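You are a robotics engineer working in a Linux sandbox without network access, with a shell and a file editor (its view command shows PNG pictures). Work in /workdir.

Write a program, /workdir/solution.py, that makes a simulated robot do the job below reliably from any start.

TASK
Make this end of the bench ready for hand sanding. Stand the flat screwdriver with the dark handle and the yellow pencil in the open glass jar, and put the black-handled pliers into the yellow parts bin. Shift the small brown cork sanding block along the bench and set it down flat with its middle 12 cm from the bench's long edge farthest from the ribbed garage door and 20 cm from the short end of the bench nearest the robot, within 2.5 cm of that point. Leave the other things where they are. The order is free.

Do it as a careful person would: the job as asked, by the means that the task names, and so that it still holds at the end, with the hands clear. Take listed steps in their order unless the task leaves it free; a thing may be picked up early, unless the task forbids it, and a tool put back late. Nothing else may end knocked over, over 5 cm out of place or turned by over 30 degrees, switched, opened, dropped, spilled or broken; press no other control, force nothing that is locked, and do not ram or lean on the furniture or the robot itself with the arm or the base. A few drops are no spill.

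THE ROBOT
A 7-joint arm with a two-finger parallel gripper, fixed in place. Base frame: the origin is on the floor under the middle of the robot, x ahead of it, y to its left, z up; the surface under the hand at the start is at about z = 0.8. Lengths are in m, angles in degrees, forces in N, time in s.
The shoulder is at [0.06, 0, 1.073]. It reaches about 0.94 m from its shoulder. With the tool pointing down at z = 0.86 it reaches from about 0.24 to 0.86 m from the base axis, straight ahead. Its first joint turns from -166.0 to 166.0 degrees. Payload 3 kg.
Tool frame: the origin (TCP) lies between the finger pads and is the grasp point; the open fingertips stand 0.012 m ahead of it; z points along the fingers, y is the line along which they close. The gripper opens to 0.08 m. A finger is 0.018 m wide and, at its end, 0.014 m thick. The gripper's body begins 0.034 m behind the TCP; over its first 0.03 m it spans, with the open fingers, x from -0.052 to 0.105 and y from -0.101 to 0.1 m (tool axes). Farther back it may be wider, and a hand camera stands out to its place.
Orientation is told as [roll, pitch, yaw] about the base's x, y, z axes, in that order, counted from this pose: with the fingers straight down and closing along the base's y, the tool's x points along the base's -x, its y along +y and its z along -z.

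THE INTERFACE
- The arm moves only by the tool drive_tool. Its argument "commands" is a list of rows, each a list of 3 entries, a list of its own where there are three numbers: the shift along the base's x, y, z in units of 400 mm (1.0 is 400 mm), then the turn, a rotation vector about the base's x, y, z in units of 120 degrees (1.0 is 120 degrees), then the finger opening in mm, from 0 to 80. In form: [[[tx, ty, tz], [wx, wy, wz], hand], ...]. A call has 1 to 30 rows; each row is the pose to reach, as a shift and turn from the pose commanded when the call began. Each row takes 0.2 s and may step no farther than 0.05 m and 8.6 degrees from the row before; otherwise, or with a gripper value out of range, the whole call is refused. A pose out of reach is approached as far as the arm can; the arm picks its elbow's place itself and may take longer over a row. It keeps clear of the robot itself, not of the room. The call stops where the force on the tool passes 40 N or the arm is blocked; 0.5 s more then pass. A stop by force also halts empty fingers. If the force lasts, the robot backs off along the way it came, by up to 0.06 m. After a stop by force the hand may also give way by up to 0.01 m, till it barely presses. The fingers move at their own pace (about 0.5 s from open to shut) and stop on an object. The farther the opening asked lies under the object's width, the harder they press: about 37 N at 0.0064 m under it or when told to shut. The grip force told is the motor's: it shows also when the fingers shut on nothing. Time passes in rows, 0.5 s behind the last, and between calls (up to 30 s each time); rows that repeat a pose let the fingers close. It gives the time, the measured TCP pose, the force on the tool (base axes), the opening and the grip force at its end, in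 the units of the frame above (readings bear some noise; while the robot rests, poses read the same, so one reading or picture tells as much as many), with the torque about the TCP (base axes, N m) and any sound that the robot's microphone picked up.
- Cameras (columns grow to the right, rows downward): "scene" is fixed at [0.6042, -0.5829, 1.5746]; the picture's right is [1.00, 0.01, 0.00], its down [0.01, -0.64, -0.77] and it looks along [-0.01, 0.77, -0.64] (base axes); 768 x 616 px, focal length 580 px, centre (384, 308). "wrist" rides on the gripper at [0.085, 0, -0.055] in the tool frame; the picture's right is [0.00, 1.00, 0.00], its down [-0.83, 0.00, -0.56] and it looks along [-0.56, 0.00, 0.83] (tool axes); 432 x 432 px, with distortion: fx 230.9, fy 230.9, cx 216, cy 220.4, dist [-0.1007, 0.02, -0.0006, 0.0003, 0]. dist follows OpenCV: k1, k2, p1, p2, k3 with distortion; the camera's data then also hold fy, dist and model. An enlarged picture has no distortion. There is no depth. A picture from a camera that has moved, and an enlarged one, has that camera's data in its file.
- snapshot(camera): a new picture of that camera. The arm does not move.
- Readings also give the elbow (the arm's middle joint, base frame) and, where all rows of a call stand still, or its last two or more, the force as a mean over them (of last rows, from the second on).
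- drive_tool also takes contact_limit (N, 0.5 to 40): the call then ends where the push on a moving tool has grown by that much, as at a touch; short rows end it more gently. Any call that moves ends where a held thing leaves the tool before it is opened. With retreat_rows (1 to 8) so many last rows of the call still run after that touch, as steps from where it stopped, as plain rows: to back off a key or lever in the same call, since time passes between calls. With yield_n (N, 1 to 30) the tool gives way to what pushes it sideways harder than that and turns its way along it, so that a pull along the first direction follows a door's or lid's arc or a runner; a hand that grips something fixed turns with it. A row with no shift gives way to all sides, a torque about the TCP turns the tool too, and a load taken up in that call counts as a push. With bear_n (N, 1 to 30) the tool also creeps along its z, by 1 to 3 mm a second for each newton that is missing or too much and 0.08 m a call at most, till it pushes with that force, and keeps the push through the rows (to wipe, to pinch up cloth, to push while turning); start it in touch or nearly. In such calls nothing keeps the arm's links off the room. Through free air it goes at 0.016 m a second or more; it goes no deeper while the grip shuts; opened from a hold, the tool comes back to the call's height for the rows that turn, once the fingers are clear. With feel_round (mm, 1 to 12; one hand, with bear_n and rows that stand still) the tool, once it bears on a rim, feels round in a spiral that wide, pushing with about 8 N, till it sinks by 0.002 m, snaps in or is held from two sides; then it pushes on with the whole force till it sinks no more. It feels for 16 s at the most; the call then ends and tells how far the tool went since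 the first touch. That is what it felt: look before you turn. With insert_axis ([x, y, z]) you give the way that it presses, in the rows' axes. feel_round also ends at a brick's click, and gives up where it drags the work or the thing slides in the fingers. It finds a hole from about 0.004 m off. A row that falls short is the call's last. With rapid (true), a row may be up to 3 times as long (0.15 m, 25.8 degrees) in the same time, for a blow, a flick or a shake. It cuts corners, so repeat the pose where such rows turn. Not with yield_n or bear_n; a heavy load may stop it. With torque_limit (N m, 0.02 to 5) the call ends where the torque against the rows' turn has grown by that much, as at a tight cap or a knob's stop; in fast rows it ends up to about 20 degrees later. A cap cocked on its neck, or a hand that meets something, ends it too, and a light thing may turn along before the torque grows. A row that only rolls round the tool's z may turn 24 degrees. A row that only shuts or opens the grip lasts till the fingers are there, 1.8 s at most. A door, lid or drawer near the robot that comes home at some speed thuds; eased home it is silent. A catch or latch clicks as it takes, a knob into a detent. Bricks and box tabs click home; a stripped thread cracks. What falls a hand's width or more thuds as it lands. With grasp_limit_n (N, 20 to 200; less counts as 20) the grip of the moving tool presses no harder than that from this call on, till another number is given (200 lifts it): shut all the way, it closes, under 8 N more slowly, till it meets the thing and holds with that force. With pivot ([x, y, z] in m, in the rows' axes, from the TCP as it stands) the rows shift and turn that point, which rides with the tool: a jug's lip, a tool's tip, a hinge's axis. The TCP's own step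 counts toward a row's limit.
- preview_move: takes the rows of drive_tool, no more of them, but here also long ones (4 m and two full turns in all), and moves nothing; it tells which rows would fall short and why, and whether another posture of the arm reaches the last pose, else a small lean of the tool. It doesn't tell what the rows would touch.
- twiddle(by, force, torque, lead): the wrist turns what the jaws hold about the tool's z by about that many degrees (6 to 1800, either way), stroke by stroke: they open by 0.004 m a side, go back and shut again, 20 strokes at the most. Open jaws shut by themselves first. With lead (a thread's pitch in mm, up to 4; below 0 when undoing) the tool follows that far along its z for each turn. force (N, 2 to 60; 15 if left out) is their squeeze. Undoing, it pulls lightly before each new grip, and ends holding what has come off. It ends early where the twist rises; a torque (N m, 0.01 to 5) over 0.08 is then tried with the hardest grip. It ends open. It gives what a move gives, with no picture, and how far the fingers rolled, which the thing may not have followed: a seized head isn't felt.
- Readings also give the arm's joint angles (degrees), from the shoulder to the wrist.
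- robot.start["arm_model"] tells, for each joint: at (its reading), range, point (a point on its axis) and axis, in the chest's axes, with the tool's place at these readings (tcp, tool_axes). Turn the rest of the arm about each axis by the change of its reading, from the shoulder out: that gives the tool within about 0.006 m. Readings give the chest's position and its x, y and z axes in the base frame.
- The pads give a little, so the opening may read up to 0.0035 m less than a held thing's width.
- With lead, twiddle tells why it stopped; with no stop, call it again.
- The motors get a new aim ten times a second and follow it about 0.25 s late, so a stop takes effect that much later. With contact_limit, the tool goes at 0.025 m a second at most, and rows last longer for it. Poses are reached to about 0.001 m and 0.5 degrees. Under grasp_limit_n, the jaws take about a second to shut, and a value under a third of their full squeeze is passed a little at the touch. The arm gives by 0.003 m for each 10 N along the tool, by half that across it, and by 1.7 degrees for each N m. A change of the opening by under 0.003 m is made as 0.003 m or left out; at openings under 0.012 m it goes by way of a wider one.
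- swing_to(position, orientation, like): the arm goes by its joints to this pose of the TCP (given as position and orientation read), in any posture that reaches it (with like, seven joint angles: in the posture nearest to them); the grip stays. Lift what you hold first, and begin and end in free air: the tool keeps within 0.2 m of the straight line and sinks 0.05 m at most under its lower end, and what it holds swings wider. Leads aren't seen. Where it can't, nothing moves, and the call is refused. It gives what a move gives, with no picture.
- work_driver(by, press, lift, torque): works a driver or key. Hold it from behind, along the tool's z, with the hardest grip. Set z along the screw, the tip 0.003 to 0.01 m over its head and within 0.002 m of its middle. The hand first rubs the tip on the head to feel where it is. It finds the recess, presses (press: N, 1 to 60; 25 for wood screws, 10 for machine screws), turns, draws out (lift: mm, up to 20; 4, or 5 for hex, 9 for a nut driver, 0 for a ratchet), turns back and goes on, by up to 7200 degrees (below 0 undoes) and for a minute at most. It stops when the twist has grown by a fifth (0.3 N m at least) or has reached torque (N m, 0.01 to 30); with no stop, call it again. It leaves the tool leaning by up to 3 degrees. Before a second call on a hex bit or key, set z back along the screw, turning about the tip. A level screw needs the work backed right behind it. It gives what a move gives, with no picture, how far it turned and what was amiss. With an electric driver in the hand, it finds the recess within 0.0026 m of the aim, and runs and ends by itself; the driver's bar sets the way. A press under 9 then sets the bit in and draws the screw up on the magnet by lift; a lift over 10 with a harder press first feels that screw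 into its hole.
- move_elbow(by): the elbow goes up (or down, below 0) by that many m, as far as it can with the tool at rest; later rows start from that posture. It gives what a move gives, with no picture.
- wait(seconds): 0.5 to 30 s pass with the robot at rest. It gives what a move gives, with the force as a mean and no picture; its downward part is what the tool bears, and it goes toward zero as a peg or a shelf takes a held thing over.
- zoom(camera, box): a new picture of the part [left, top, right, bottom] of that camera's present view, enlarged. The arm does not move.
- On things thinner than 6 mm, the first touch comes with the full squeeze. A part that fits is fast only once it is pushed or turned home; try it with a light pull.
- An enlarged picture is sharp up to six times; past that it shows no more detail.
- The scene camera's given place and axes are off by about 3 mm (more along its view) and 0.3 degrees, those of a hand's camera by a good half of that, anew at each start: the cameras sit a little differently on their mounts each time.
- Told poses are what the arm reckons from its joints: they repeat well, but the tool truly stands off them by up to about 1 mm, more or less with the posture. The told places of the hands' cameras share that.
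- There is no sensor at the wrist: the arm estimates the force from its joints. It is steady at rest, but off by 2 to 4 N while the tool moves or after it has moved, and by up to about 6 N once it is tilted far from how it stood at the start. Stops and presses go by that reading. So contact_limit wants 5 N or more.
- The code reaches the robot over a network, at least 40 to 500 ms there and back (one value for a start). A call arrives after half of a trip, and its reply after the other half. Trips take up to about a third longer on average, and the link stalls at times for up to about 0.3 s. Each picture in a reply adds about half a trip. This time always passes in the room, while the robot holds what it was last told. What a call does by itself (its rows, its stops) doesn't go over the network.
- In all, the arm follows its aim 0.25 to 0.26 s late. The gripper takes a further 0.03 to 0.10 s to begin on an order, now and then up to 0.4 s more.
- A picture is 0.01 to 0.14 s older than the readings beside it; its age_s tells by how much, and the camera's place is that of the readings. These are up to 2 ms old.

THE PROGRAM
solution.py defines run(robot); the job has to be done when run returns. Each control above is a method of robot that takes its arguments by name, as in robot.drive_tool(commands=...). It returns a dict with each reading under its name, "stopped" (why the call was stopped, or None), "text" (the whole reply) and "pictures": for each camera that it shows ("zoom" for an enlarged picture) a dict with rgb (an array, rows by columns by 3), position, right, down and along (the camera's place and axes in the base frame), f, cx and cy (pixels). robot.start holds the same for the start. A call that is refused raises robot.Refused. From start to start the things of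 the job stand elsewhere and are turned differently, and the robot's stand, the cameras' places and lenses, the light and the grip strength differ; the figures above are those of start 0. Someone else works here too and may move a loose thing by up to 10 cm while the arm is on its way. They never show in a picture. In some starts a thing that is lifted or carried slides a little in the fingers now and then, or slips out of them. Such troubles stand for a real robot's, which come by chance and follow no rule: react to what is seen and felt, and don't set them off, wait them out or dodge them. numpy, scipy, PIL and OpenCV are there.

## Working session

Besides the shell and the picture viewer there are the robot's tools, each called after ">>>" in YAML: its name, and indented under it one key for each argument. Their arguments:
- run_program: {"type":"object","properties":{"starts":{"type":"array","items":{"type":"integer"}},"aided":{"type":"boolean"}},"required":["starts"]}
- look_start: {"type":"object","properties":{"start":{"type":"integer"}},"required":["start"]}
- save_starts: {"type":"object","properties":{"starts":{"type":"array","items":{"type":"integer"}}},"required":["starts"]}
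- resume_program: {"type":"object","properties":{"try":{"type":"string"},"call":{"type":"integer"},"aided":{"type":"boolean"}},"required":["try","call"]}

Start 0 reads:
time: 0.0
position: [0.417, 0.351, 1.2359]
orientation: [0.0, 0.1, 0.0]
wrist_force: [0.0, 0.0, 0.0]
ft_torque: [0.0, 0.0, 0.0]
opening: 0.08
grasp_force: 0.1
joint angles: [43.8, -10.7, 0.7, 106.3, 0.2, 84.4, 44.4]
elbow: [0.0759, 0.016, 1.399]
chest position: [-0.0, -0.0002, 1.0731]
chest axes: [[1.0, 0.0, 0.0], [0.0, 1.0, 0.0], [0.0, 0.0, 1.0]]
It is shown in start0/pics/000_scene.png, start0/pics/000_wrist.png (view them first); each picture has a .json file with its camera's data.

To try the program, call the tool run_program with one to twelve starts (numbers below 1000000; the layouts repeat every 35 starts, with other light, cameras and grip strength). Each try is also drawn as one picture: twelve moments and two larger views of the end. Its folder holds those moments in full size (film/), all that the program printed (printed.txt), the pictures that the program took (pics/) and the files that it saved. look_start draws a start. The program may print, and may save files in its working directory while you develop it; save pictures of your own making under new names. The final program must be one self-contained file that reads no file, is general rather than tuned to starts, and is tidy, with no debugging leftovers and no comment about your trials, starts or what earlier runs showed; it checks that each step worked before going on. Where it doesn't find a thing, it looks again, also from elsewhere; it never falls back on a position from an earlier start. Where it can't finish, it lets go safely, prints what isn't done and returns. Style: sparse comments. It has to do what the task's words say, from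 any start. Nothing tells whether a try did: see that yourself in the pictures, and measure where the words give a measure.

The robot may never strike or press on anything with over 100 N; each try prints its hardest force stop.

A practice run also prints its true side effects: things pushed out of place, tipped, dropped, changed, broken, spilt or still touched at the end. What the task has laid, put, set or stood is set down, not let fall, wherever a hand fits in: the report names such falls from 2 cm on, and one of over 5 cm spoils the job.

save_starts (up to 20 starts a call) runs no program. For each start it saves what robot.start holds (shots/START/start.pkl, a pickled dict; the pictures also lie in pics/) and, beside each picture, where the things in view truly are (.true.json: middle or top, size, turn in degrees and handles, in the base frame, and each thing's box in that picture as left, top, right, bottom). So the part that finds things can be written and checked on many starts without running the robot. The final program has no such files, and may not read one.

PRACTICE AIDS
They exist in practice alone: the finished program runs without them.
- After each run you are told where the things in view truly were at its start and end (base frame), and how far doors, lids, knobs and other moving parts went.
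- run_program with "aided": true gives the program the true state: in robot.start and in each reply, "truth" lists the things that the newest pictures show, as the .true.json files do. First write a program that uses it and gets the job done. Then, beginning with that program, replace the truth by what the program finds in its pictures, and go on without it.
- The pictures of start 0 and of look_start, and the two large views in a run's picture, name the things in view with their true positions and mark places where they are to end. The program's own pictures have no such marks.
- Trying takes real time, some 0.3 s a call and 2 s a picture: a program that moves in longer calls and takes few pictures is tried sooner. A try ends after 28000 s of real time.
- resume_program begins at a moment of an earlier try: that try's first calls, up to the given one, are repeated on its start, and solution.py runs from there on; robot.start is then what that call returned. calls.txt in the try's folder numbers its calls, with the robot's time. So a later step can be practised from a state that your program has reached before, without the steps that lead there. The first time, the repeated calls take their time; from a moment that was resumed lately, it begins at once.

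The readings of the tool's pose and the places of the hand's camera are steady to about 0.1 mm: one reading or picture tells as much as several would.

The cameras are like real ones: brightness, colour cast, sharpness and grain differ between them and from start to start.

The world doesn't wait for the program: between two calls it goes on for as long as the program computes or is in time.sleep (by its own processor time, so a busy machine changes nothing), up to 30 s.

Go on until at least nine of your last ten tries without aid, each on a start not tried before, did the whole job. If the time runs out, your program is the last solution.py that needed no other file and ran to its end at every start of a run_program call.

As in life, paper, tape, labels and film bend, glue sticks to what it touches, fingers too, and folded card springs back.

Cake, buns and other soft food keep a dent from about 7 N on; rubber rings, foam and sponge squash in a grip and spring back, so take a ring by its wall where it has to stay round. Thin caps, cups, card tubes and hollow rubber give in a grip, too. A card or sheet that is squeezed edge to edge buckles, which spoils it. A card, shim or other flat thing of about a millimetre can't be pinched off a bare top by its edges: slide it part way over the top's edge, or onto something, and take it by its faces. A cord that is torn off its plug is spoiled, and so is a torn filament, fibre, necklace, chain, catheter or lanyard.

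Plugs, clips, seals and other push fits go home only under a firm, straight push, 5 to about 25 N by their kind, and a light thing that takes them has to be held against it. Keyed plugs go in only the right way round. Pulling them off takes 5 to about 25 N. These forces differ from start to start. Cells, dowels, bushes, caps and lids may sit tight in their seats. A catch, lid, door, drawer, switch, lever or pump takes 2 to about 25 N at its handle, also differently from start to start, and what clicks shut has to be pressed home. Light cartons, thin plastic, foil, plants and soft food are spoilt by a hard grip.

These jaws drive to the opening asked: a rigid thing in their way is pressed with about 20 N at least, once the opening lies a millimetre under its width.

```bash
cd /workdir; ls -laR . | head -50; cat start0/pics/*.json; nproc; free -g; python3 -c "import cv2, numpy, scipy; print(cv2.__version__, numpy.__version__, scipy.__version__)"; pip list 2>/dev/null
```

```text
.:
total 16
drwxr-xr-x  4 agent agent 4096 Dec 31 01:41 .
drwxr-xr-x 22 root  root  4096 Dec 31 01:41 ..
drwxr-xr-x  2 agent agent 4096 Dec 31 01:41 pics
drwxr-xr-x  3 agent agent 4096 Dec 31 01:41 start0

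./pics:
total 8
drwxr-xr-x 2 agent agent 4096 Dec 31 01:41 .
drwxr-xr-x 4 agent agent 4096 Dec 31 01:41 ..

./start0:
total 12
drwxr-xr-x 3 agent agent 4096 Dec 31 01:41 .
drwxr-xr-x 4 agent agent 4096 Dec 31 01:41 ..
drwxr-xr-x 2 agent agent 4096 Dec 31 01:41 pics

./start0/pics:
total 972
drwxr-xr-x 2 agent agent   4096 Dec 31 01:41 .
drwxr-xr-x 3 agent agent   4096 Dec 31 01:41 ..
-rw-r--r-- 1 agent agent    198 Jan  1  1970 000_scene.json
-rw-r--r-- 1 agent agent 694877 Jan  1  1970 000_scene.png
-rw-r--r-- 1 agent agent    274 Jan  1  1970 000_wrist.json
-rw-r--r-- 1 agent agent 279941 Jan  1  1970 000_wrist.png
{"position": [0.6042, -0.5829, 1.5746], "right": [0.9999, 0.0118, 0.0], "down": [0.0076, -0.6411, -0.7674], "along": [-0.0091, 0.7674, -0.6411], "f": 580.4, "cx": 384.0, "cy": 308.0, "age_s": 0.095}{"position": [0.3322, 0.3507, 1.2911], "right": [-0.0001, 1.0, -0.0011], "down": [0.8287, 0.0007, 0.5597], "along": [0.5597, -0.0009, -0.8287], "f": 230.9, "cx": 216.0, "cy": 220.4, "fy": 230.9, "dist": [-0.1007, 0.02, -0.0006, 0.0003, 0], "model": "radial", "age_s": 0.038}2
               total        used        free      shared  buff/cache   available
Mem:               3           0           3           0           0           3
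Swap:              0           0           0
4.12.0 2.3.5 1.16.1
```

View /workdir/start0/pics/000_scene.png

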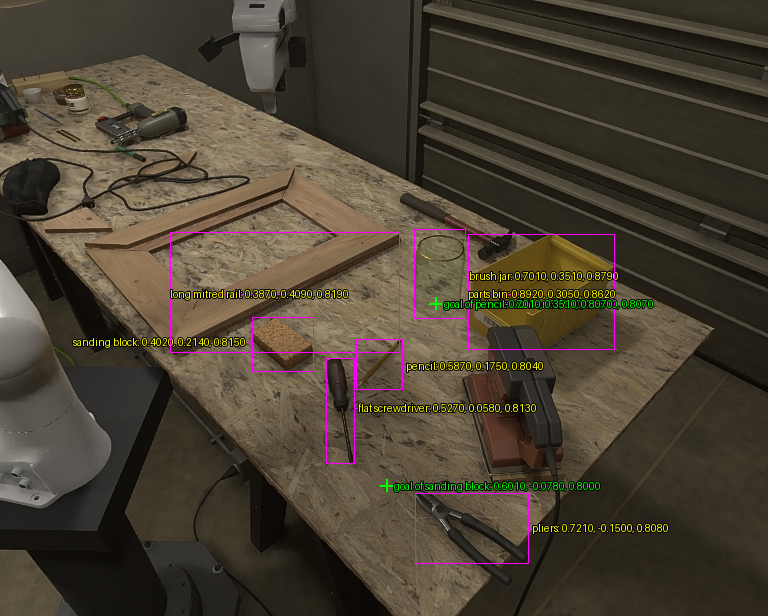

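View /workdir/start0/pics/000_wrist.png

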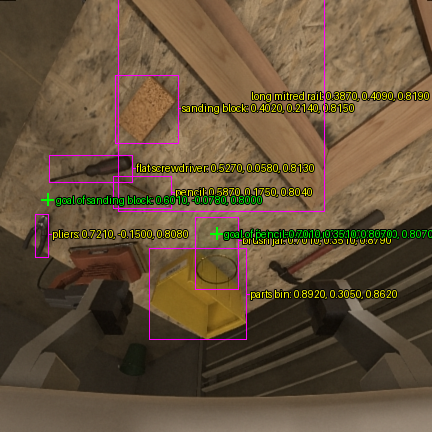

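>>> save_starts:
  starts: [0,1,2,3,4,5,6,7,8,9,10,11,12,13,14,15,16,17,18,19]

```text
shots/0: start.pkl, pics/000_scene.true.json, pics/000_wrist.true.json
shots/1: start.pkl, pics/000_scene.true.json, pics/000_wrist.true.json
shots/2: start.pkl, pics/000_scene.true.json, pics/000_wrist.true.json
shots/3: start.pkl, pics/000_scene.true.json, pics/000_wrist.true.json
shots/4: start.pkl, pics/000_scene.true.json, pics/000_wrist.true.json
shots/5: start.pkl, pics/000_scene.true.json, pics/000_wrist.true.json
shots/6: start.pkl, pics/000_scene.true.json, pics/000_wrist.true.json
shots/7: start.pkl, pics/000_scene.true.json, pics/000_wrist.true.json
shots/8: start.pkl, pics/000_scene.true.json, pics/000_wrist.true.json
shots/9: start.pkl, pics/000_scene.true.json, pics/000_wrist.true.json
shots/10: start.pkl, pics/000_scene.true.json, pics/000_wrist.true.json
shots/11: start.pkl, pics/000_scene.true.json, pics/000_wrist.true.json
shots/12: start.pkl, pics/000_scene.true.json, pics/000_wrist.true.json
shots/13: start.pkl, pics/000_scene.true.json, pics/000_wrist.true.json
shots/14: start.pkl, pics/000_scene.true.json, pics/000_wrist.true.json
shots/15: start.pkl, pics/000_scene.true.json, pics/000_wrist.true.json
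shots/16: start.pkl, pics/000_scene.true.json, pics/000_wrist.true.json
shots/17: start.pkl, pics/000_scene.true.json, pics/000_wrist.true.json
shots/18: start.pkl, pics/000_scene.true.json, pics/000_wrist.true.json
shots/19: start.pkl, pics/000_scene.true.json, pics/000_wrist.true.json
```

```bash
cd /workdir; ls -R shots/0; cat shots/0/pics/000_scene.true.json; echo; python3 -c "
import pickle
d=pickle.load(open('shots/0/start.pkl','rb'))
for k,v in d.items():
    if k=='pictures':
        for c,p in v.items(): print(c,{a:(b if a!='rgb' else b.shape) for a,b in p.items()})
    else: print(k,v)
"
```

```text
shots/0:
pics
start.pkl

shots/0/pics:
000_scene.json
000_scene.png
000_scene.true.json
000_wrist.json
000_wrist.png
000_wrist.true.json
{"time_s": 0.0, "things": [{"name": "flat screwdriver", "centre": [0.527, 0.058, 0.813], "size": [0.215, 0.032, 0.032], "yaw": -78.0, "tilt": 3, "foot_top_z": [0.793, 0.834], "box": [326, 358, 354, 463]}, {"name": "brush jar", "centre": [0.701, 0.351, 0.879], "size": [0.096, 0.096, 0.158], "yaw": 168.0, "tilt": 0, "foot_top_z": [0.8, 0.958], "box": [414, 229, 465, 318]}, {"name": "pencil", "centre": [0.587, 0.175, 0.804], "size": [0.008, 0.007, 0.147], "yaw": -32.0, "tilt": 90, "foot_top_z": [0.8, 0.808], "box": [356, 339, 402, 389]}, {"name": "pliers", "centre": [0.721, -0.15, 0.808], "size": [0.173, 0.04, 0.016], "yaw": 140.0, "tilt": 1, "foot_top_z": [0.798, 0.817], "handles": [[0.747, -0.182, 0.807]], "box": [415, 493, 528, 563]}, {"name": "parts bin", "centre": [0.892, 0.305, 0.862], "size": [0.15, 0.235, 0.125], "yaw": -51.0, "tilt": 0, "foot_top_z": [0.8, 0.925], "handles": [[0.803, 0.233, 0.865]], "box": [468, 234, 614, 349]}, {"name": "sanding block", "centre": [0.402, 0.214, 0.815], "size": [0.11, 0.062, 0.03], "yaw": -45.0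, "tilt": 0, "foot_top_z": [0.8, 0.83], "box": [252, 317, 313, 371]}, {"name": "bench top", "top": [0.092, 0.856, 0.8], "size": [2.4, 0.8], "yaw": -45.0}, {"name": "long mitred rail", "centre": [0.387, 0.409, 0.819], "size": [0.582, 0.072, 0.013], "yaw": 43.0, "tilt": 0, "foot_top_z": [0.813, 0.826], "box": [170, 232, 399, 352]}]}
stopped None
text time: 0.0
position: [0.417, 0.351, 1.2359]
orientation: [0.0, 0.1, 0.0]
wrist_force: [0.0, 0.0, 0.0]
ft_torque: [0.0, 0.0, 0.0]
opening: 0.08
grasp_force: 0.1
joint angles: [43.8, -10.7, 0.7, 106.3, 0.2, 84.4, 44.4]
elbow: [0.0759, 0.016, 1.399]
chest position: [-0.0, -0.0002, 1.0731]
chest axes: [[1.0, 0.0, 0.0], [0.0, 1.0, 0.0], [0.0, 0.0, 1.0]]
time 0.0
position [0.417, 0.351, 1.2359]
orientation [0.0, 0.1, 0.0]
wrist_force [0.0, 0.0, 0.0]
ft_torque [0.0, 0.0, 0.0]
opening 0.08
grasp_force 0.1
joint angles [43.8, -10.7, 0.7, 106.3, 0.2, 84.4, 44.4]
elbow [0.0759, 0.016, 1.399]
chest position [-0.0, -0.0002, 1.0731]
chest axes [[1.0, 0.0, 0.0], [0.0, 1.0, 0.0], [0.0, 0.0, 1.0]]
scene {'position': array([ 0.6042, -0.5829,  1.5746]), 'right': array([0.9999, 0.0118, 0.    ]), 'down': array([ 0.0076, -0.6411, -0.7674]), 'along': array([-0.0091,  0.7674, -0.6411]), 'f': 580.4, 'cx': 384.0, 'cy': 308.0, 'age_s': 0.095, 'rgb': (616, 768, 3)}
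wrist {'position': array([0.3322, 0.3507, 1.2911]), 'right': array([-1.0e-04,  1.0e+00, -1.1e-03]), 'down': array([8.287e-01, 7.000e-04, 5.597e-01]), 'along': array([ 0.5597, -0.0009, -0.8287]), 'f': 230.9, 'cx': 216.0, 'cy': 220.4, 'fy': 230.9, 'dist': array([-0.1007,  0.02  , -0.0006,  0.0003,  0.    ]), 'model': 'radial', 'age_s': 0.038, 'rgb': (432, 432, 3)}
arm_model {'at': [43.75, -10.66, 0.67, 106.31, 0.15, 84.42, 44.35], 'range': [[-164.0, 164.0], [-99.0, 99.0], [-164.0, 164.0], [6.0, 174.0], [-164.0, 164.0], [-33.0, 179.0], [-209.0, 119.0]], 'point': [[0.06, 0.0, 0.0], [0.06, 0.0, 0.0], [0.0178, -0.0404, 0.3105], [0.0757, 0.0163, 0.3258], [0.3544, 0.2895, 0.3701], [0.3544, 0.2895, 0.3701], [0.4171, 0.351, 0.263]], 'axis': [[0.0, 0.0, 1.0], [-0.6915, 0.7223, 0.0], [-0.1336, -0.1279, 0.9827], [-0.6998, 0.7143, -0.0022], [0.711, 0.6962, -0.0984], [-0.6996, 0.7145, 0.0005], [-0.0012, -0.0005, -1.0]], 'slides': [False, False, False, False, False, False, False], 'tcp': [0.417, 0.351, 0.163], 'tool_axes': [[-1.0, -0.0008, 0.0012], [-0.0008, 1.0, -0.0005], [-0.0012, -0.0005, -1.0]]}
```

```bash
cd /workdir; mkdir -p dev; cat > dev/common.py <<'E'
import pickle, json, numpy as np, cv2
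def load(s):
    d=pickle.load(open(f'/workdir/shots/{s}/start.pkl','rb'))
    t={}
    for c in ('wrist','scene'):
        for x in json.load(open(f'/workdir/shots/{s}/pics/000_{c}.true.json'))['things']: t[x['name']]=x
    return d,t
def save(name,rgb): cv2.imwrite(name,np.ascontiguousarray(rgb[...,::-1]))
def grid(ims,n):
    h=max(i.shape[0] for i in ims); w=max(i.shape[1] for i in ims)
    rows=(len(ims)+n-1)//n
    o=np.zeros((rows*h,n*w,3),np.uint8)
    for k,i in enumerate(ims):
        if i.ndim==2: i=np.dstack([i]*3)
        o[k//n*h:k//n*h+i.shape[0],k%n*w:k%n*w+i.shape[1]]=i
    return o
E
cd dev; python3 -c "
from common import *
for g in range(5):
    ims=[]
    for s in range(g*4,g*4+4):
        d,t=load(s); im=d['pictures']['scene']['rgb'].copy(); cv2.putText(im,str(s),(10,30),0,1,(255,255,0),2); ims.append(im)
    save(f'm{g}.png',grid(ims,2))
for s in range(20):
    d,t=load(s)
    print(s,d['position'],d['orientation'],d['pictures']['scene']['position'],d['pictures']['scene']['f'],d['pictures']['wrist']['f'],d['chest position'])
    for k,x in t.items(): print('   ',k,x.get('centre',x.get('top')),x['size'],x['yaw'],x.get('tilt'))
"
```

```text
0 [0.417, 0.351, 1.2359] [0.0, 0.1, 0.0] [ 0.6042 -0.5829  1.5746] 580.4 230.9 [-0.0, -0.0002, 1.0731]
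    flat screwdriver [0.527, 0.058, 0.813] [0.215, 0.032, 0.032] -78.0 3
    brush jar [0.701, 0.351, 0.879] [0.096, 0.096, 0.158] 168.0 0
    pencil [0.587, 0.175, 0.804] [0.008, 0.007, 0.147] -32.0 90
    pliers [0.721, -0.15, 0.808] [0.173, 0.04, 0.016] 140.0 1
    parts bin [0.892, 0.305, 0.862] [0.15, 0.235, 0.125] -51.0 0
    sanding block [0.402, 0.214, 0.815] [0.11, 0.062, 0.03] -45.0 0
    bench top [0.092, 0.856, 0.8] [2.4, 0.8] -45.0 None
    long mitred rail [0.387, 0.409, 0.819] [0.582, 0.072, 0.013] 43.0 0
1 [0.1983, 0.3965, 1.2754] [0.0, 0.1, 0.0] [1.4391 0.2406 1.6994] 814.0 230.9 [-0.0, -0.0002, 1.073]
    flat screwdriver [0.431, 0.464, 0.813] [0.215, 0.032, 0.032] -33.0 3
    brush jar [0.292, 0.645, 0.879] [0.096, 0.096, 0.158] 103.0 0
    pencil [0.391, 0.589, 0.804] [0.008, 0.007, 0.147] 13.0 90
    pliers [0.693, 0.365, 0.808] [0.173, 0.04, 0.016] 159.0 1
    parts bin [0.382, 0.846, 0.862] [0.15, 0.235, 0.125] -83.0 0
    sanding block [0.256, 0.486, 0.815] [0.11, 0.062, 0.03] 0.0 0
    bench top [-0.44, 0.72, 0.8] [2.4, 0.8] 0.0 None
2 [0.3611, 0.249, 1.2248] [0.1, -0.1, -0.2] [-0.1726  1.1058  1.9582] 846.2 230.9 [-0.0002, 0.0001, 1.0731]
    flat screwdriver [0.279, 0.376, 0.813] [0.215, 0.032, 0.032] -78.0 3
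    brush jar [0.27, 0.666, 0.879] [0.096, 0.096, 0.158] -69.0 0
    pencil [0.339, 0.494, 0.804] [0.008, 0.007, 0.147] -32.0 90
    pliers [0.449, 0.143, 0.808] [0.173, 0.04, 0.016] 166.0 1
    parts bin [0.617, 0.606, 0.862] [0.15, 0.235, 0.125] -145.0 0
    sanding block [0.095, 0.44, 0.815] [0.11, 0.062, 0.03] -45.0 0Traceback (most recent call last):
  File "<string>", line 11, in <module>
    for k,x in t.items(): print('   ',k,x.get('centre',x.get('top')),x['size'],x['yaw'],x.get('tilt'))
                                                                     ~^^^^^^^^
KeyError: 'size'
```

View /workdir/dev/m0.png

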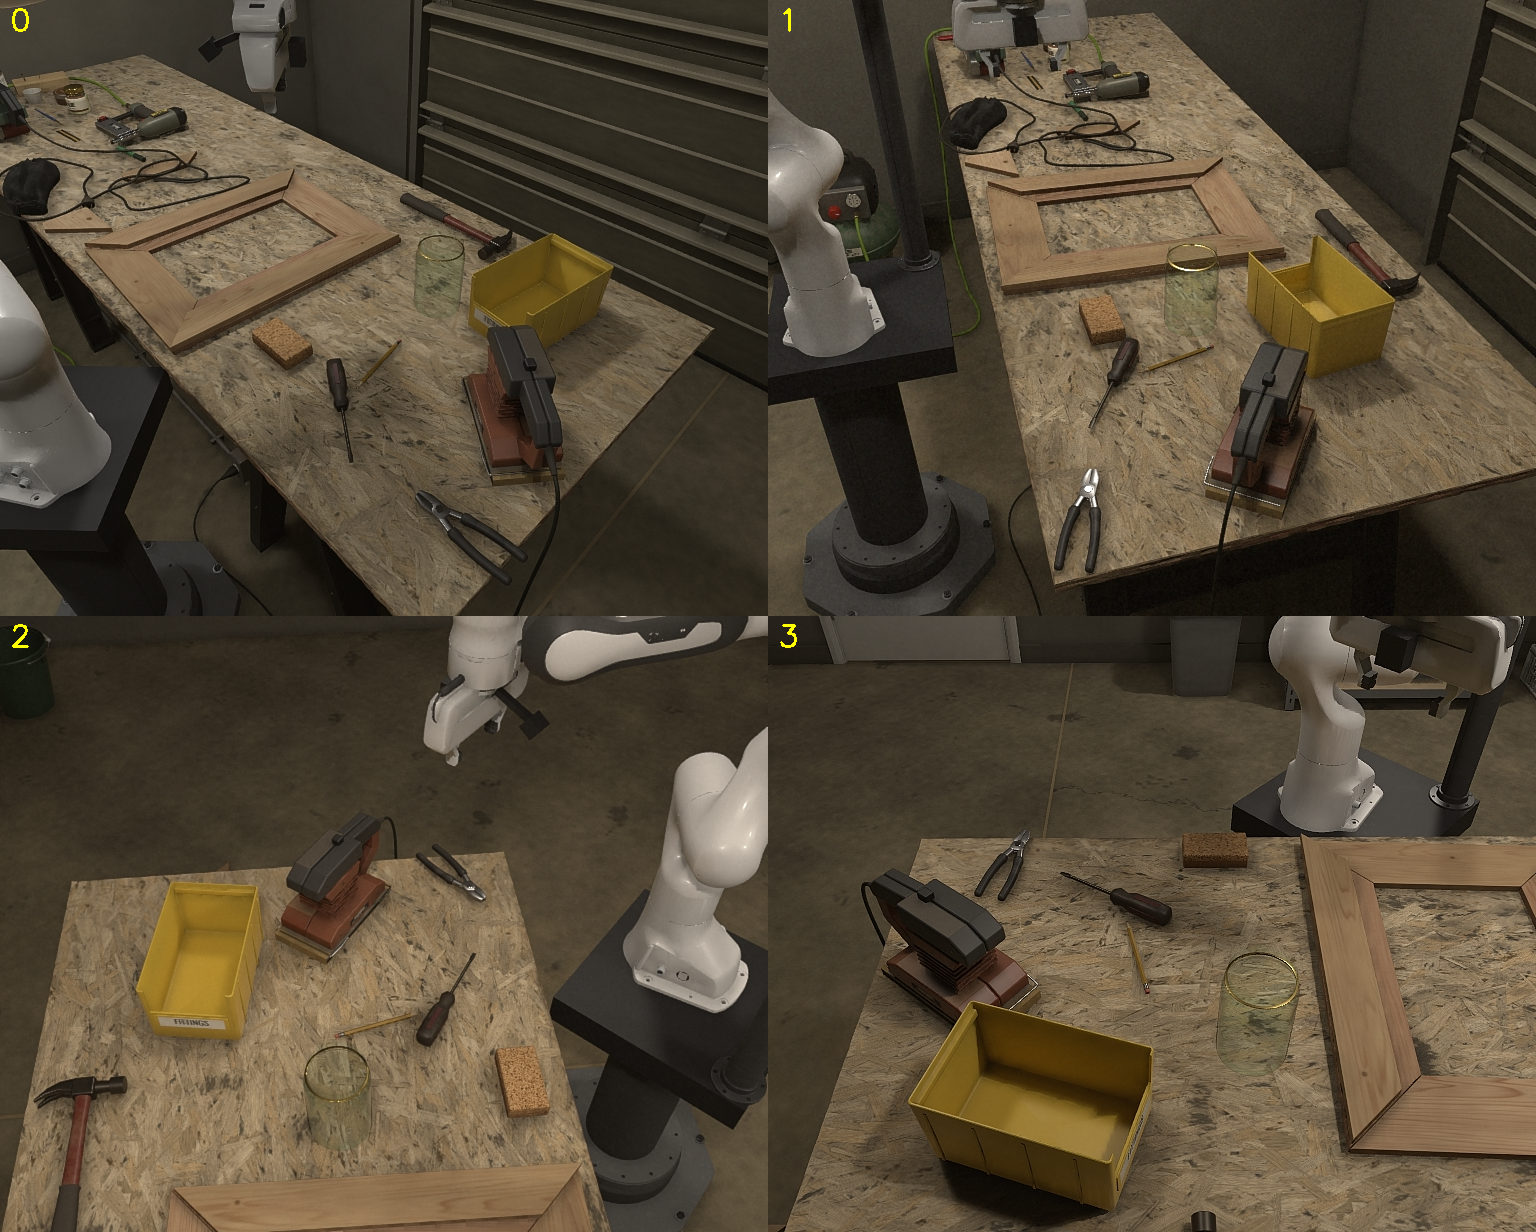

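View /workdir/dev/m1.png

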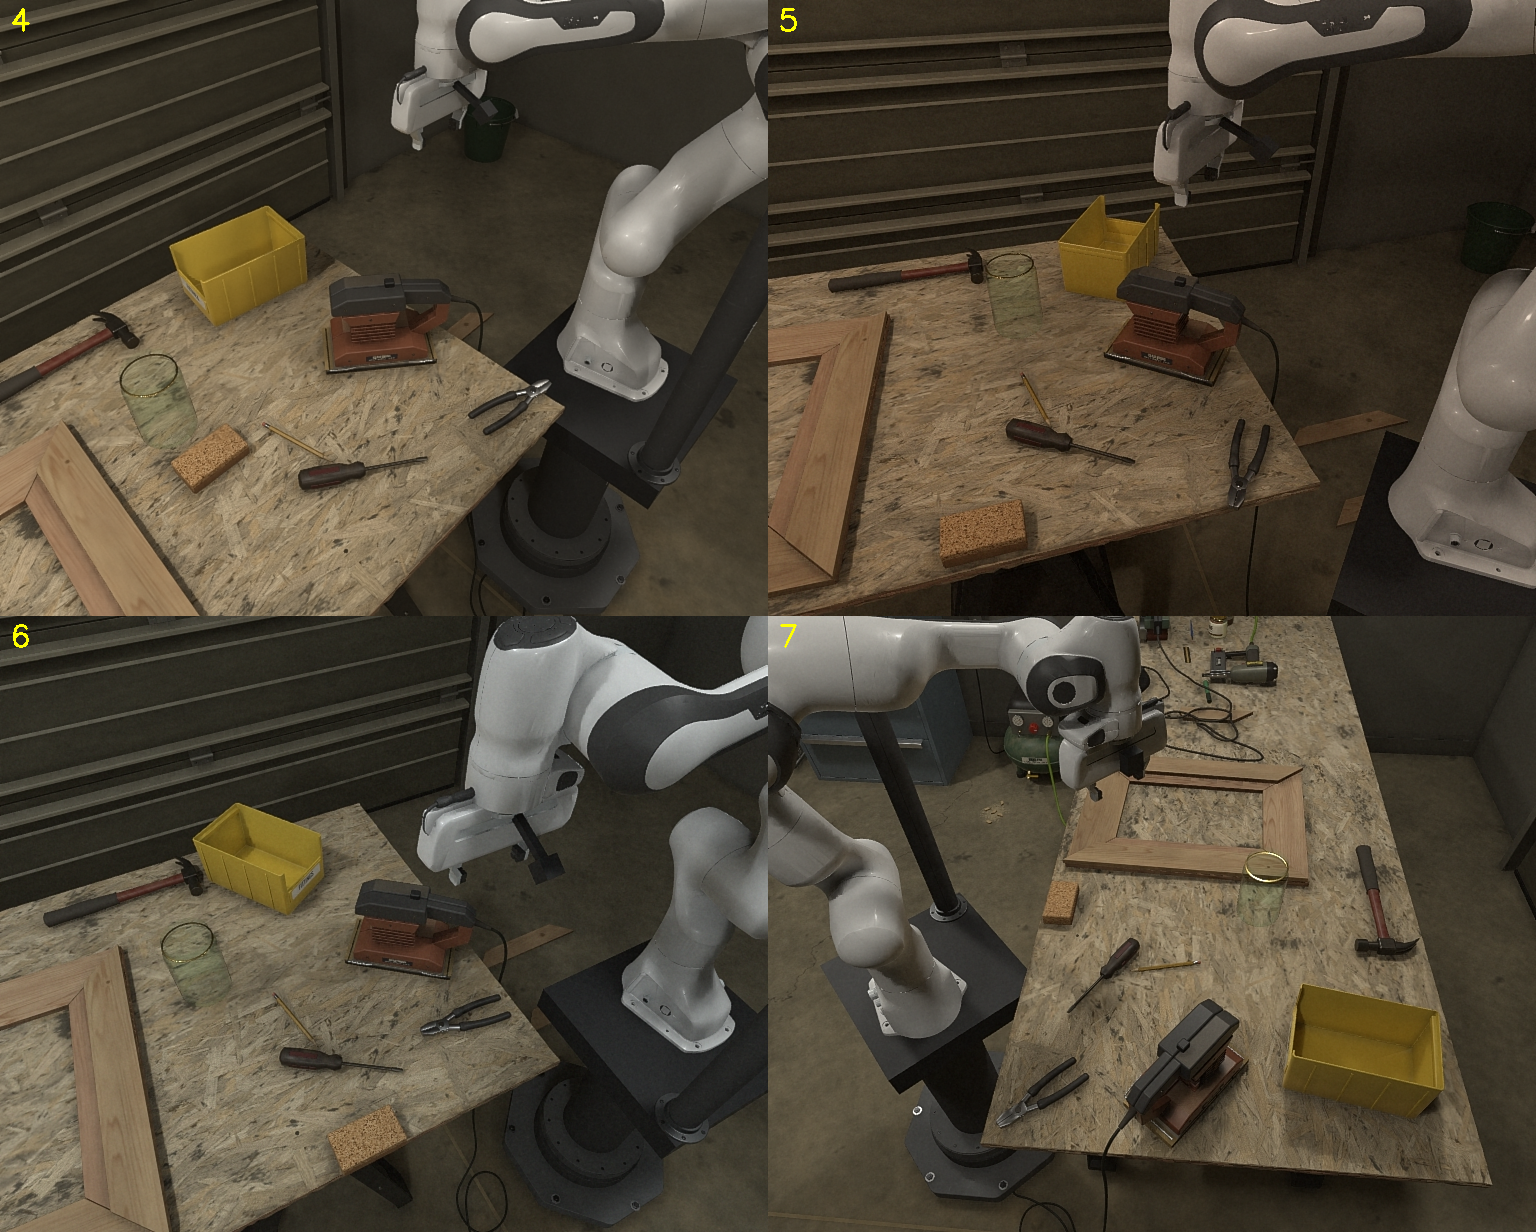

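View /workdir/dev/m2.png

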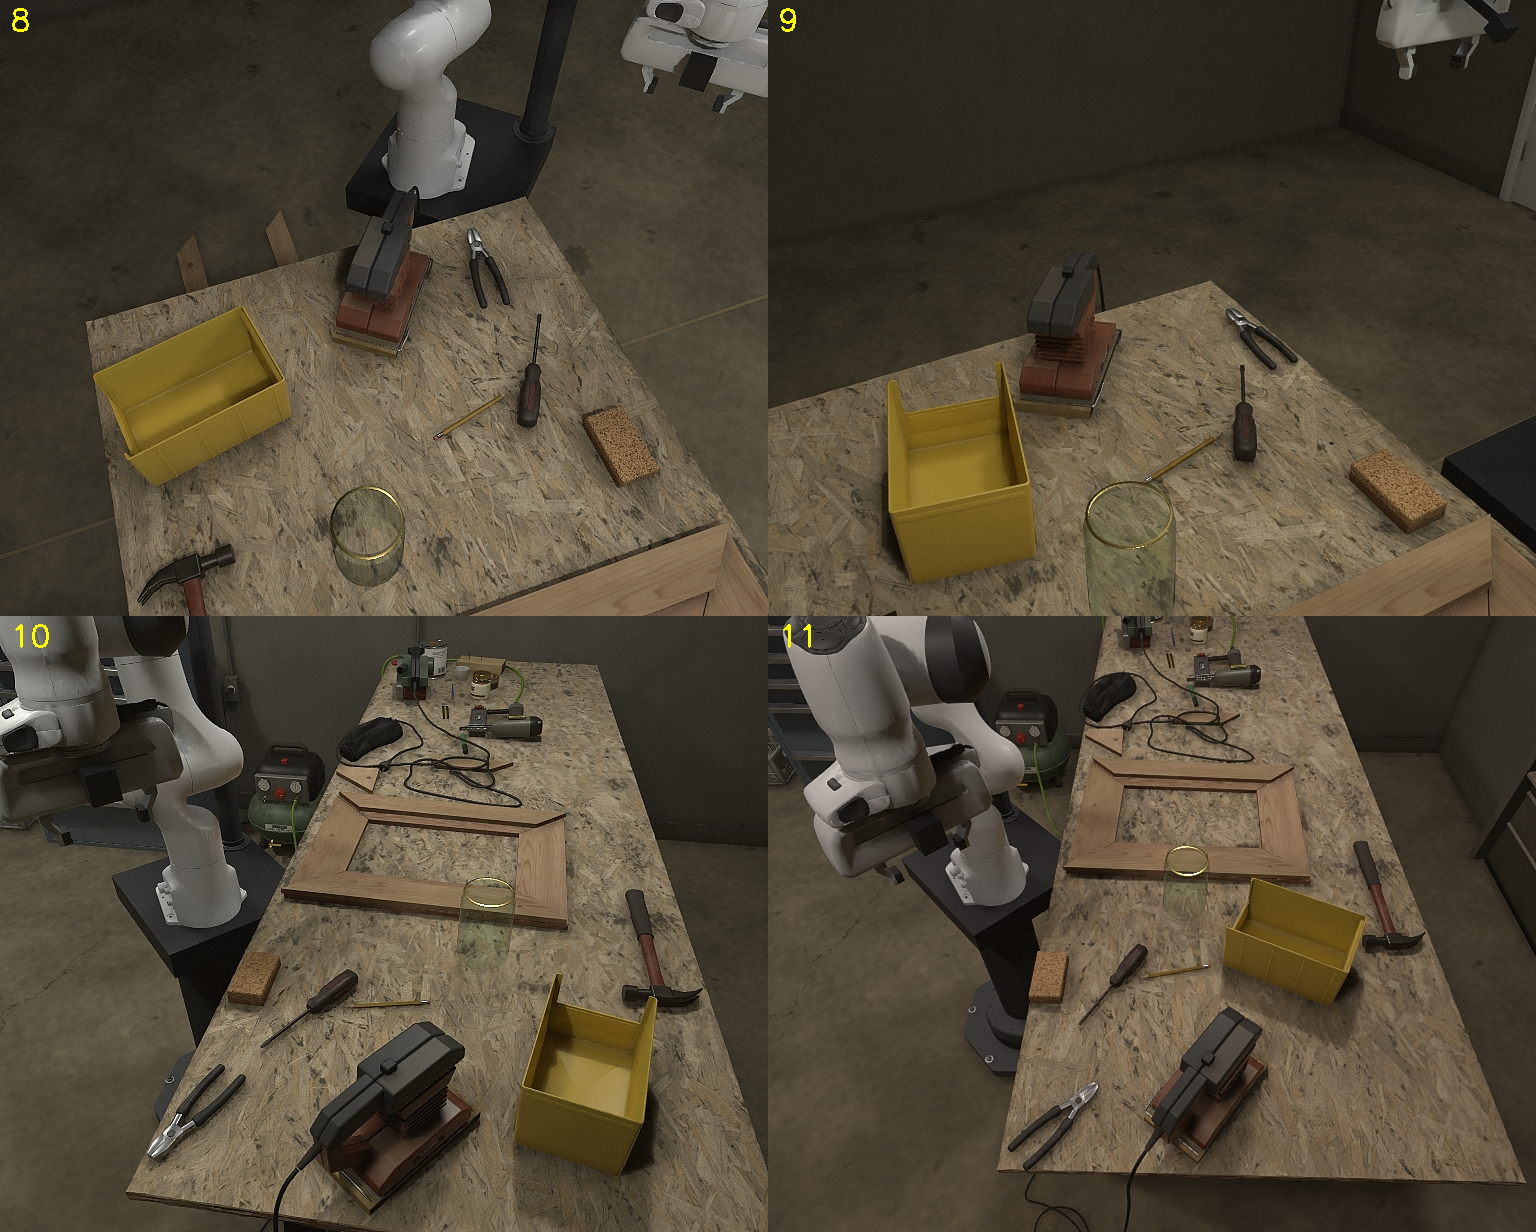

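>>> save_starts:
  starts: [20,21,22,23,24,25,26,27,28,29,30,31,32,33,34]

```text
shots/20: start.pkl, pics/000_scene.true.json, pics/000_wrist.true.json
shots/21: start.pkl, pics/000_scene.true.json, pics/000_wrist.true.json
shots/22: start.pkl, pics/000_scene.true.json, pics/000_wrist.true.json
shots/23: start.pkl, pics/000_scene.true.json, pics/000_wrist.true.json
shots/24: start.pkl, pics/000_scene.true.json, pics/000_wrist.true.json
shots/25: start.pkl, pics/000_scene.true.json, pics/000_wrist.true.json
shots/26: start.pkl, pics/000_scene.true.json, pics/000_wrist.true.json
shots/27: start.pkl, pics/000_scene.true.json, pics/000_wrist.true.json
shots/28: start.pkl, pics/000_scene.true.json, pics/000_wrist.true.json
shots/29: start.pkl, pics/000_scene.true.json, pics/000_wrist.true.json
shots/30: start.pkl, pics/000_scene.true.json, pics/000_wrist.true.json
shots/31: start.pkl, pics/000_scene.true.json, pics/000_wrist.true.json
shots/32: start.pkl, pics/000_scene.true.json, pics/000_wrist.true.json
shots/33: start.pkl, pics/000_scene.true.json, pics/000_wrist.true.json
shots/34: start.pkl, pics/000_scene.true.json, pics/000_wrist.true.json
```

```bash
cd /workdir/dev; python3 -c "
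from common import *
names=set()
np.set_printoptions(precision=3,suppress=True)
for s in range(35):
    d,t=load(s)
    for k in t: names.add(k)
    b=t.get('bench top')
    if not b or 'size' not in b: print(s,'??',b, list(t)); continue
    a=np.radians(b['yaw']); u=np.array([np.cos(a),np.sin(a)]); v=np.array([-u[1],u[0]]); c=np.array(b['top'][:2])
    B=lambda p: np.array([1.2-(np.array(p[:2])-c)@u,(np.array(p[:2])-c)@v+0.4])
    o=f'{s} yaw {b[\"yaw\"]} z {b[\"top\"][2]} rob {B([0,0])} cam {B(d[\"pictures\"][\"scene\"][\"position\"])} '
    for k in ('flat screwdriver','pencil','pliers','sanding block','brush jar','parts bin'):
        if k in t: o+=f'|{k[:4]} {B(t[k][\"centre\"])} {(t[k][\"yaw\"]-b[\"yaw\"])%360:.0f} r{np.hypot(t[k][\"centre\"][0]-.06,t[k][\"centre\"][1]):.2f}'
        else: o+='|'+k+' none'
    print(o)
print(names)
"; cat ../shots/2/pics/000_scene.true.json
```

```text
0 yaw -45.0 z 0.8 rob [ 0.66 -0.27] cam [-0.18  -0.255] |flat [0.328 0.143] 327 r0.47|penc [0.368 0.268] 13 r0.56|plie [0.044 0.133] 185 r0.68|sand [0.527 0.165] 0 r0.40|brus [0.412 0.474] 213 r0.73|part [0.245 0.576] 354 r0.89
1 yaw 0.0 z 0.8 rob [ 0.76 -0.32] cam [-0.679 -0.079] |flat [0.329 0.144] 327 r0.59|penc [0.369 0.269] 13 r0.68|plie [0.067 0.045] 159 r0.73|sand [0.504 0.166] 0 r0.52|brus [0.468 0.325] 103 r0.69|part [0.378 0.526] 277 r0.91
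2 ?? None ['flat screwdriver', 'brush jar', 'pencil', 'pliers', 'parts bin', 'sanding block', 'sheet sander switch', 'sheet sander', 'rear paper clamp']
3 ?? None ['flat screwdriver', 'brush jar', 'pencil', 'pliers', 'parts bin', 'sanding block', 'long mitred rail']
4 ?? None ['flat screwdriver', 'brush jar', 'pencil', 'pliers', 'parts bin', 'sanding block', 'sheet sander switch', 'sheet sander', 'rear paper clamp']
5 ?? None ['flat screwdriver', 'brush jar', 'pencil', 'pliers', 'parts bin', 'sanding block', 'sheet sander switch', 'sheet sander', 'rear paper clamp', 'front paper clamp']
6 ?? None ['flat screwdriver', 'brush jar', 'pencil', 'pliers', 'parts bin', 'sanding block', 'sheet sander switch', 'sheet sander', 'rear paper clamp']
7 yaw -45.0 z 0.8 rob [ 0.31 -0.27] cam [-0.348  0.302] |flat [0.329 0.144] 327 r0.38|penc [0.369 0.269] 13 r0.51|plie [0.074 0.063] 314 r0.35|sand [0.521 0.022] 0 r0.36|brus [0.539 0.466] 107 r0.74|part [0.168 0.618] 350 r0.85
8 yaw -135.0 z 0.8 rob [-0.24  0.08] cam [0.751 0.555] |flat [0.328 0.143] 327 r0.53|penc [0.368 0.268] 13 r0.58|plie [0.113 0.125] 350 r0.31|sand [0.496 0.083] 0 r0.69|brus [0.509 0.49 ] 230 r0.80|part [0.223 0.659] 191 r0.68
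9 ?? None ['flat screwdriver', 'brush jar', 'pencil', 'pliers', 'parts bin', 'sanding block']
10 yaw -45.0 z 0.8 rob [ 0.71 -0.22] cam [-0.421  0.388] |flat [0.329 0.144] 327 r0.47|penc [0.369 0.269] 13 r0.54|plie [0.111 0.02 ] 340 r0.59|sand [0.389 0.027] 0 r0.35|brus [0.532 0.424] 60 r0.62|part [0.225 0.577] 257 r0.88
11 yaw -45.0 z 0.8 rob [ 0.71 -0.22] cam [-0.262  0.242] |flat [0.329 0.144] 327 r0.47|penc [0.369 0.269] 13 r0.54|plie [0.052 0.075] 137 r0.67|sand [0.343 0.014] 0 r0.38|brus [0.553 0.289] 84 r0.48|part [0.406 0.498] 334 r0.72
12 yaw -180.0 z 0.8 rob [-0.29  0.03] cam [0.723 1.047] |flat [0.329 0.144] 327 r0.57|penc [0.369 0.269] 13 r0.64|plie [0.131 0.047] 275 r0.36|sand [0.509 0.208] 0 r0.76|brus [0.529 0.448] 151 r0.87|part [0.267 0.698] 265 r0.83
13 yaw -45.0 z 0.8 rob [ 0.759 -0.27 ] cam [-0.379  0.146] |flat [0.329 0.144] 327 r0.54|penc [0.369 0.269] 13 r0.61|plie [0.064 0.02 ] 14 r0.70|sand [0.547 0.228] 0 r0.49|brus [0.538 0.418] 247 r0.67|part [0.332 0.544] 1 r0.86
14 yaw -45.0 z 0.8 rob [ 0.46  -0.319] cam [-0.207  0.427] |flat [0.329 0.144] 327 r0.43|penc [0.368 0.27 ] 13 r0.55|plie [0.069 0.06 ] 220 r0.48|sand [0.558 0.165] 0 r0.46|brus [0.494 0.329] 271 r0.61|part [0.427 0.504] 260 r0.78
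15 ?? None ['flat screwdriver', 'brush jar', 'pencil', 'pliers', 'parts bin', 'sanding block', 'sheet sander switch', 'rear paper clamp', 'sheet sander']
16 ?? None ['flat screwdriver', 'brush jar', 'pencil', 'pliers', 'parts bin', 'sanding block', 'sheet sander switch', 'sheet sander', 'rear paper clamp']
17 ?? None ['flat screwdriver', 'brush jar', 'pencil', 'pliers', 'parts bin', 'sanding block', 'sheet sander switch', 'sheet sander']
18 yaw -45.0 z 0.8 rob [ 0.56 -0.22] cam [-0.299  0.459] |flat [0.33  0.143] 327 r0.37|penc [0.369 0.269] 13 r0.47|plie [0.118 0.054] 239 r0.46|sand [0.524 0.172] 0 r0.35|brus [0.474 0.449] 252 r0.63|part [0.241 0.639] 331 r0.86
19 ?? None ['flat screwdriver', 'brush jar', 'pencil', 'pliers', 'parts bin', 'sanding block', 'sheet sander switch', 'sheet sander', 'rear paper clamp', 'front paper clamp']
20 ?? None ['flat screwdriver', 'brush jar', 'pencil', 'pliers', 'parts bin', 'sanding block', 'long mitred rail']
21 ?? None ['flat screwdriver', 'brush jar', 'pencil', 'pliers', 'parts bin', 'sanding block', 'sheet sander switch', 'sheet sander', 'rear paper clamp']
22 yaw -135.0 z 0.8 rob [-0.29  0.03] cam [-0.054  0.786] |flat [0.329 0.144] 327 r0.58|penc [0.369 0.269] 13 r0.65|plie [0.143 0.029] 1 r0.39|sand [0.496 0.142] 0 r0.75|brus [0.387 0.479] 289 r0.75|part [0.154 0.623] 97 r0.68
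23 ?? None ['flat screwdriver', 'brush jar', 'pencil', 'pliers', 'parts bin', 'sanding block']
24 ?? None ['flat screwdriver', 'brush jar', 'pencil', 'pliers', 'parts bin', 'sanding block', 'sheet sander switch']
25 ?? None ['flat screwdriver', 'brush jar', 'pencil', 'pliers', 'parts bin', 'sanding block', 'sheet sander switch']
26 ?? None ['flat screwdriver', 'brush jar', 'pencil', 'pliers', 'parts bin', 'sanding block', 'sheet sander switch', 'sheet sander', 'rear paper clamp']
27 ?? None ['flat screwdriver', 'brush jar', 'pencil', 'pliers', 'parts bin', 'sanding block']
28 yaw -45.0 z 0.8 rob [ 0.11 -0.27] cam [-0.143  0.894] |flat [0.328 0.143] 327 r0.45|penc [0.368 0.268] 13 r0.58|plie [0.065 0.053] 326 r0.28|sand [0.384 0.02 ] 0 r0.40|brus [0.489 0.544] 5 r0.88|part [0.218 0.628] 244 r0.87
29 ?? None ['flat screwdriver', 'brush jar', 'pencil', 'pliers', 'parts bin', 'sanding block', 'sheet sander switch', 'sheet sander', 'rear paper clamp', 'front paper clamp']
30 yaw 180.0 z 0.8 rob [-0.24   0.379] cam [ 0.682 -0.189] |flat [0.329 0.143] 327 r0.56|penc [0.369 0.268] 13 r0.56|plie [0.085 0.015] 159 r0.45|sand [0.352 0.01 ] 0 r0.65|brus [0.503 0.553] 57 r0.70|part [0.142 0.598] 174 r0.39
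31 ?? None ['flat screwdriver', 'brush jar', 'pencil', 'pliers', 'parts bin', 'sanding block', 'sheet sander switch']
32 yaw -90.0 z 0.8 rob [ 0.31 -0.27] cam [-0.342  0.525] |flat [0.329 0.144] 327 r0.35|penc [0.369 0.269] 13 r0.48|plie [0.092 0.017] 20 r0.31|sand [0.502 0.123] 0 r0.38|brus [0.503 0.476] 197 r0.71|part [0.269 0.634] 283 r0.84
33 ?? None ['flat screwdriver', 'brush jar', 'pencil', 'pliers', 'parts bin', 'sanding block', 'sheet sander switch', 'sheet sander']
34 ?? None ['flat screwdriver', 'brush jar', 'pencil', 'pliers', 'parts bin', 'sanding block', 'sheet sander switch', 'sheet sander', 'rear paper clamp']
{'pencil', 'pliers', 'sheet sander', 'rear paper clamp', 'sheet sander switch', 'brush jar', 'front paper clamp', 'bench top', 'long mitred rail', 'flat screwdriver', 'sanding block', 'parts bin'}
{"time_s": 0.0, "things": [{"name": "flat screwdriver", "centre": [0.279, 0.376, 0.813], "size": [0.215, 0.032, 0.032], "yaw": -78.0, "tilt": 3, "foot_top_z": [0.793, 0.834], "box": [416, 336, 476, 431]}, {"name": "brush jar", "centre": [0.27, 0.666, 0.879], "size": [0.096, 0.096, 0.158], "yaw": -69.0, "tilt": 0, "foot_top_z": [0.8, 0.958], "box": [303, 426, 372, 535]}, {"name": "pencil", "centre": [0.339, 0.494, 0.804], "size": [0.008, 0.007, 0.147], "yaw": -32.0, "tilt": 90, "foot_top_z": [0.8, 0.808], "box": [335, 396, 422, 422]}, {"name": "pliers", "centre": [0.449, 0.143, 0.808], "size": [0.173, 0.04, 0.016], "yaw": 166.0, "tilt": 1, "foot_top_z": [0.798, 0.817], "handles": [[0.486, 0.126, 0.807]], "box": [416, 236, 486, 285]}, {"name": "parts bin", "centre": [0.617, 0.606, 0.862], "size": [0.15, 0.235, 0.125], "yaw": -145.0, "tilt": 0, "foot_top_z": [0.8, 0.925], "handles": [[0.551, 0.699, 0.865]], "box": [136, 266, 264, 424]}, {"name": "sanding block",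 "centre": [0.095, 0.44, 0.815], "size": [0.11, 0.062, 0.03], "yaw": -45.0, "tilt": 0, "foot_top_z": [0.8, 0.83], "box": [494, 430, 550, 502]}, {"name": "sheet sander switch", "centre": [0.561, 0.331, 0.969], "handles": [[0.561, 0.331, 0.972]], "moves": "slides", "axis": [-0.12, 0.99, 0.0], "now": 0.0, "shut_open": [0.0, 0.01], "box": [331, 218, 344, 230]}, {"name": "sheet sander", "centre": [0.562, 0.322, 0.883], "size": [0.275, 0.112, 0.166], "yaw": 97.0, "tilt": 0, "foot_top_z": [0.8, 0.966], "box": [275, 196, 391, 349]}, {"name": "rear paper clamp", "centre": [0.546, 0.259, 0.819], "handles": [[0.502, 0.289, 0.823]], "moves": "turns", "axis": [0.99, 0.12, 0.0], "pivot": [0.571, 0.254, 0.818], "now": -0.0, "shut_open": [0.0, 70.0], "box": [378, 268, 392, 287]}]}
```

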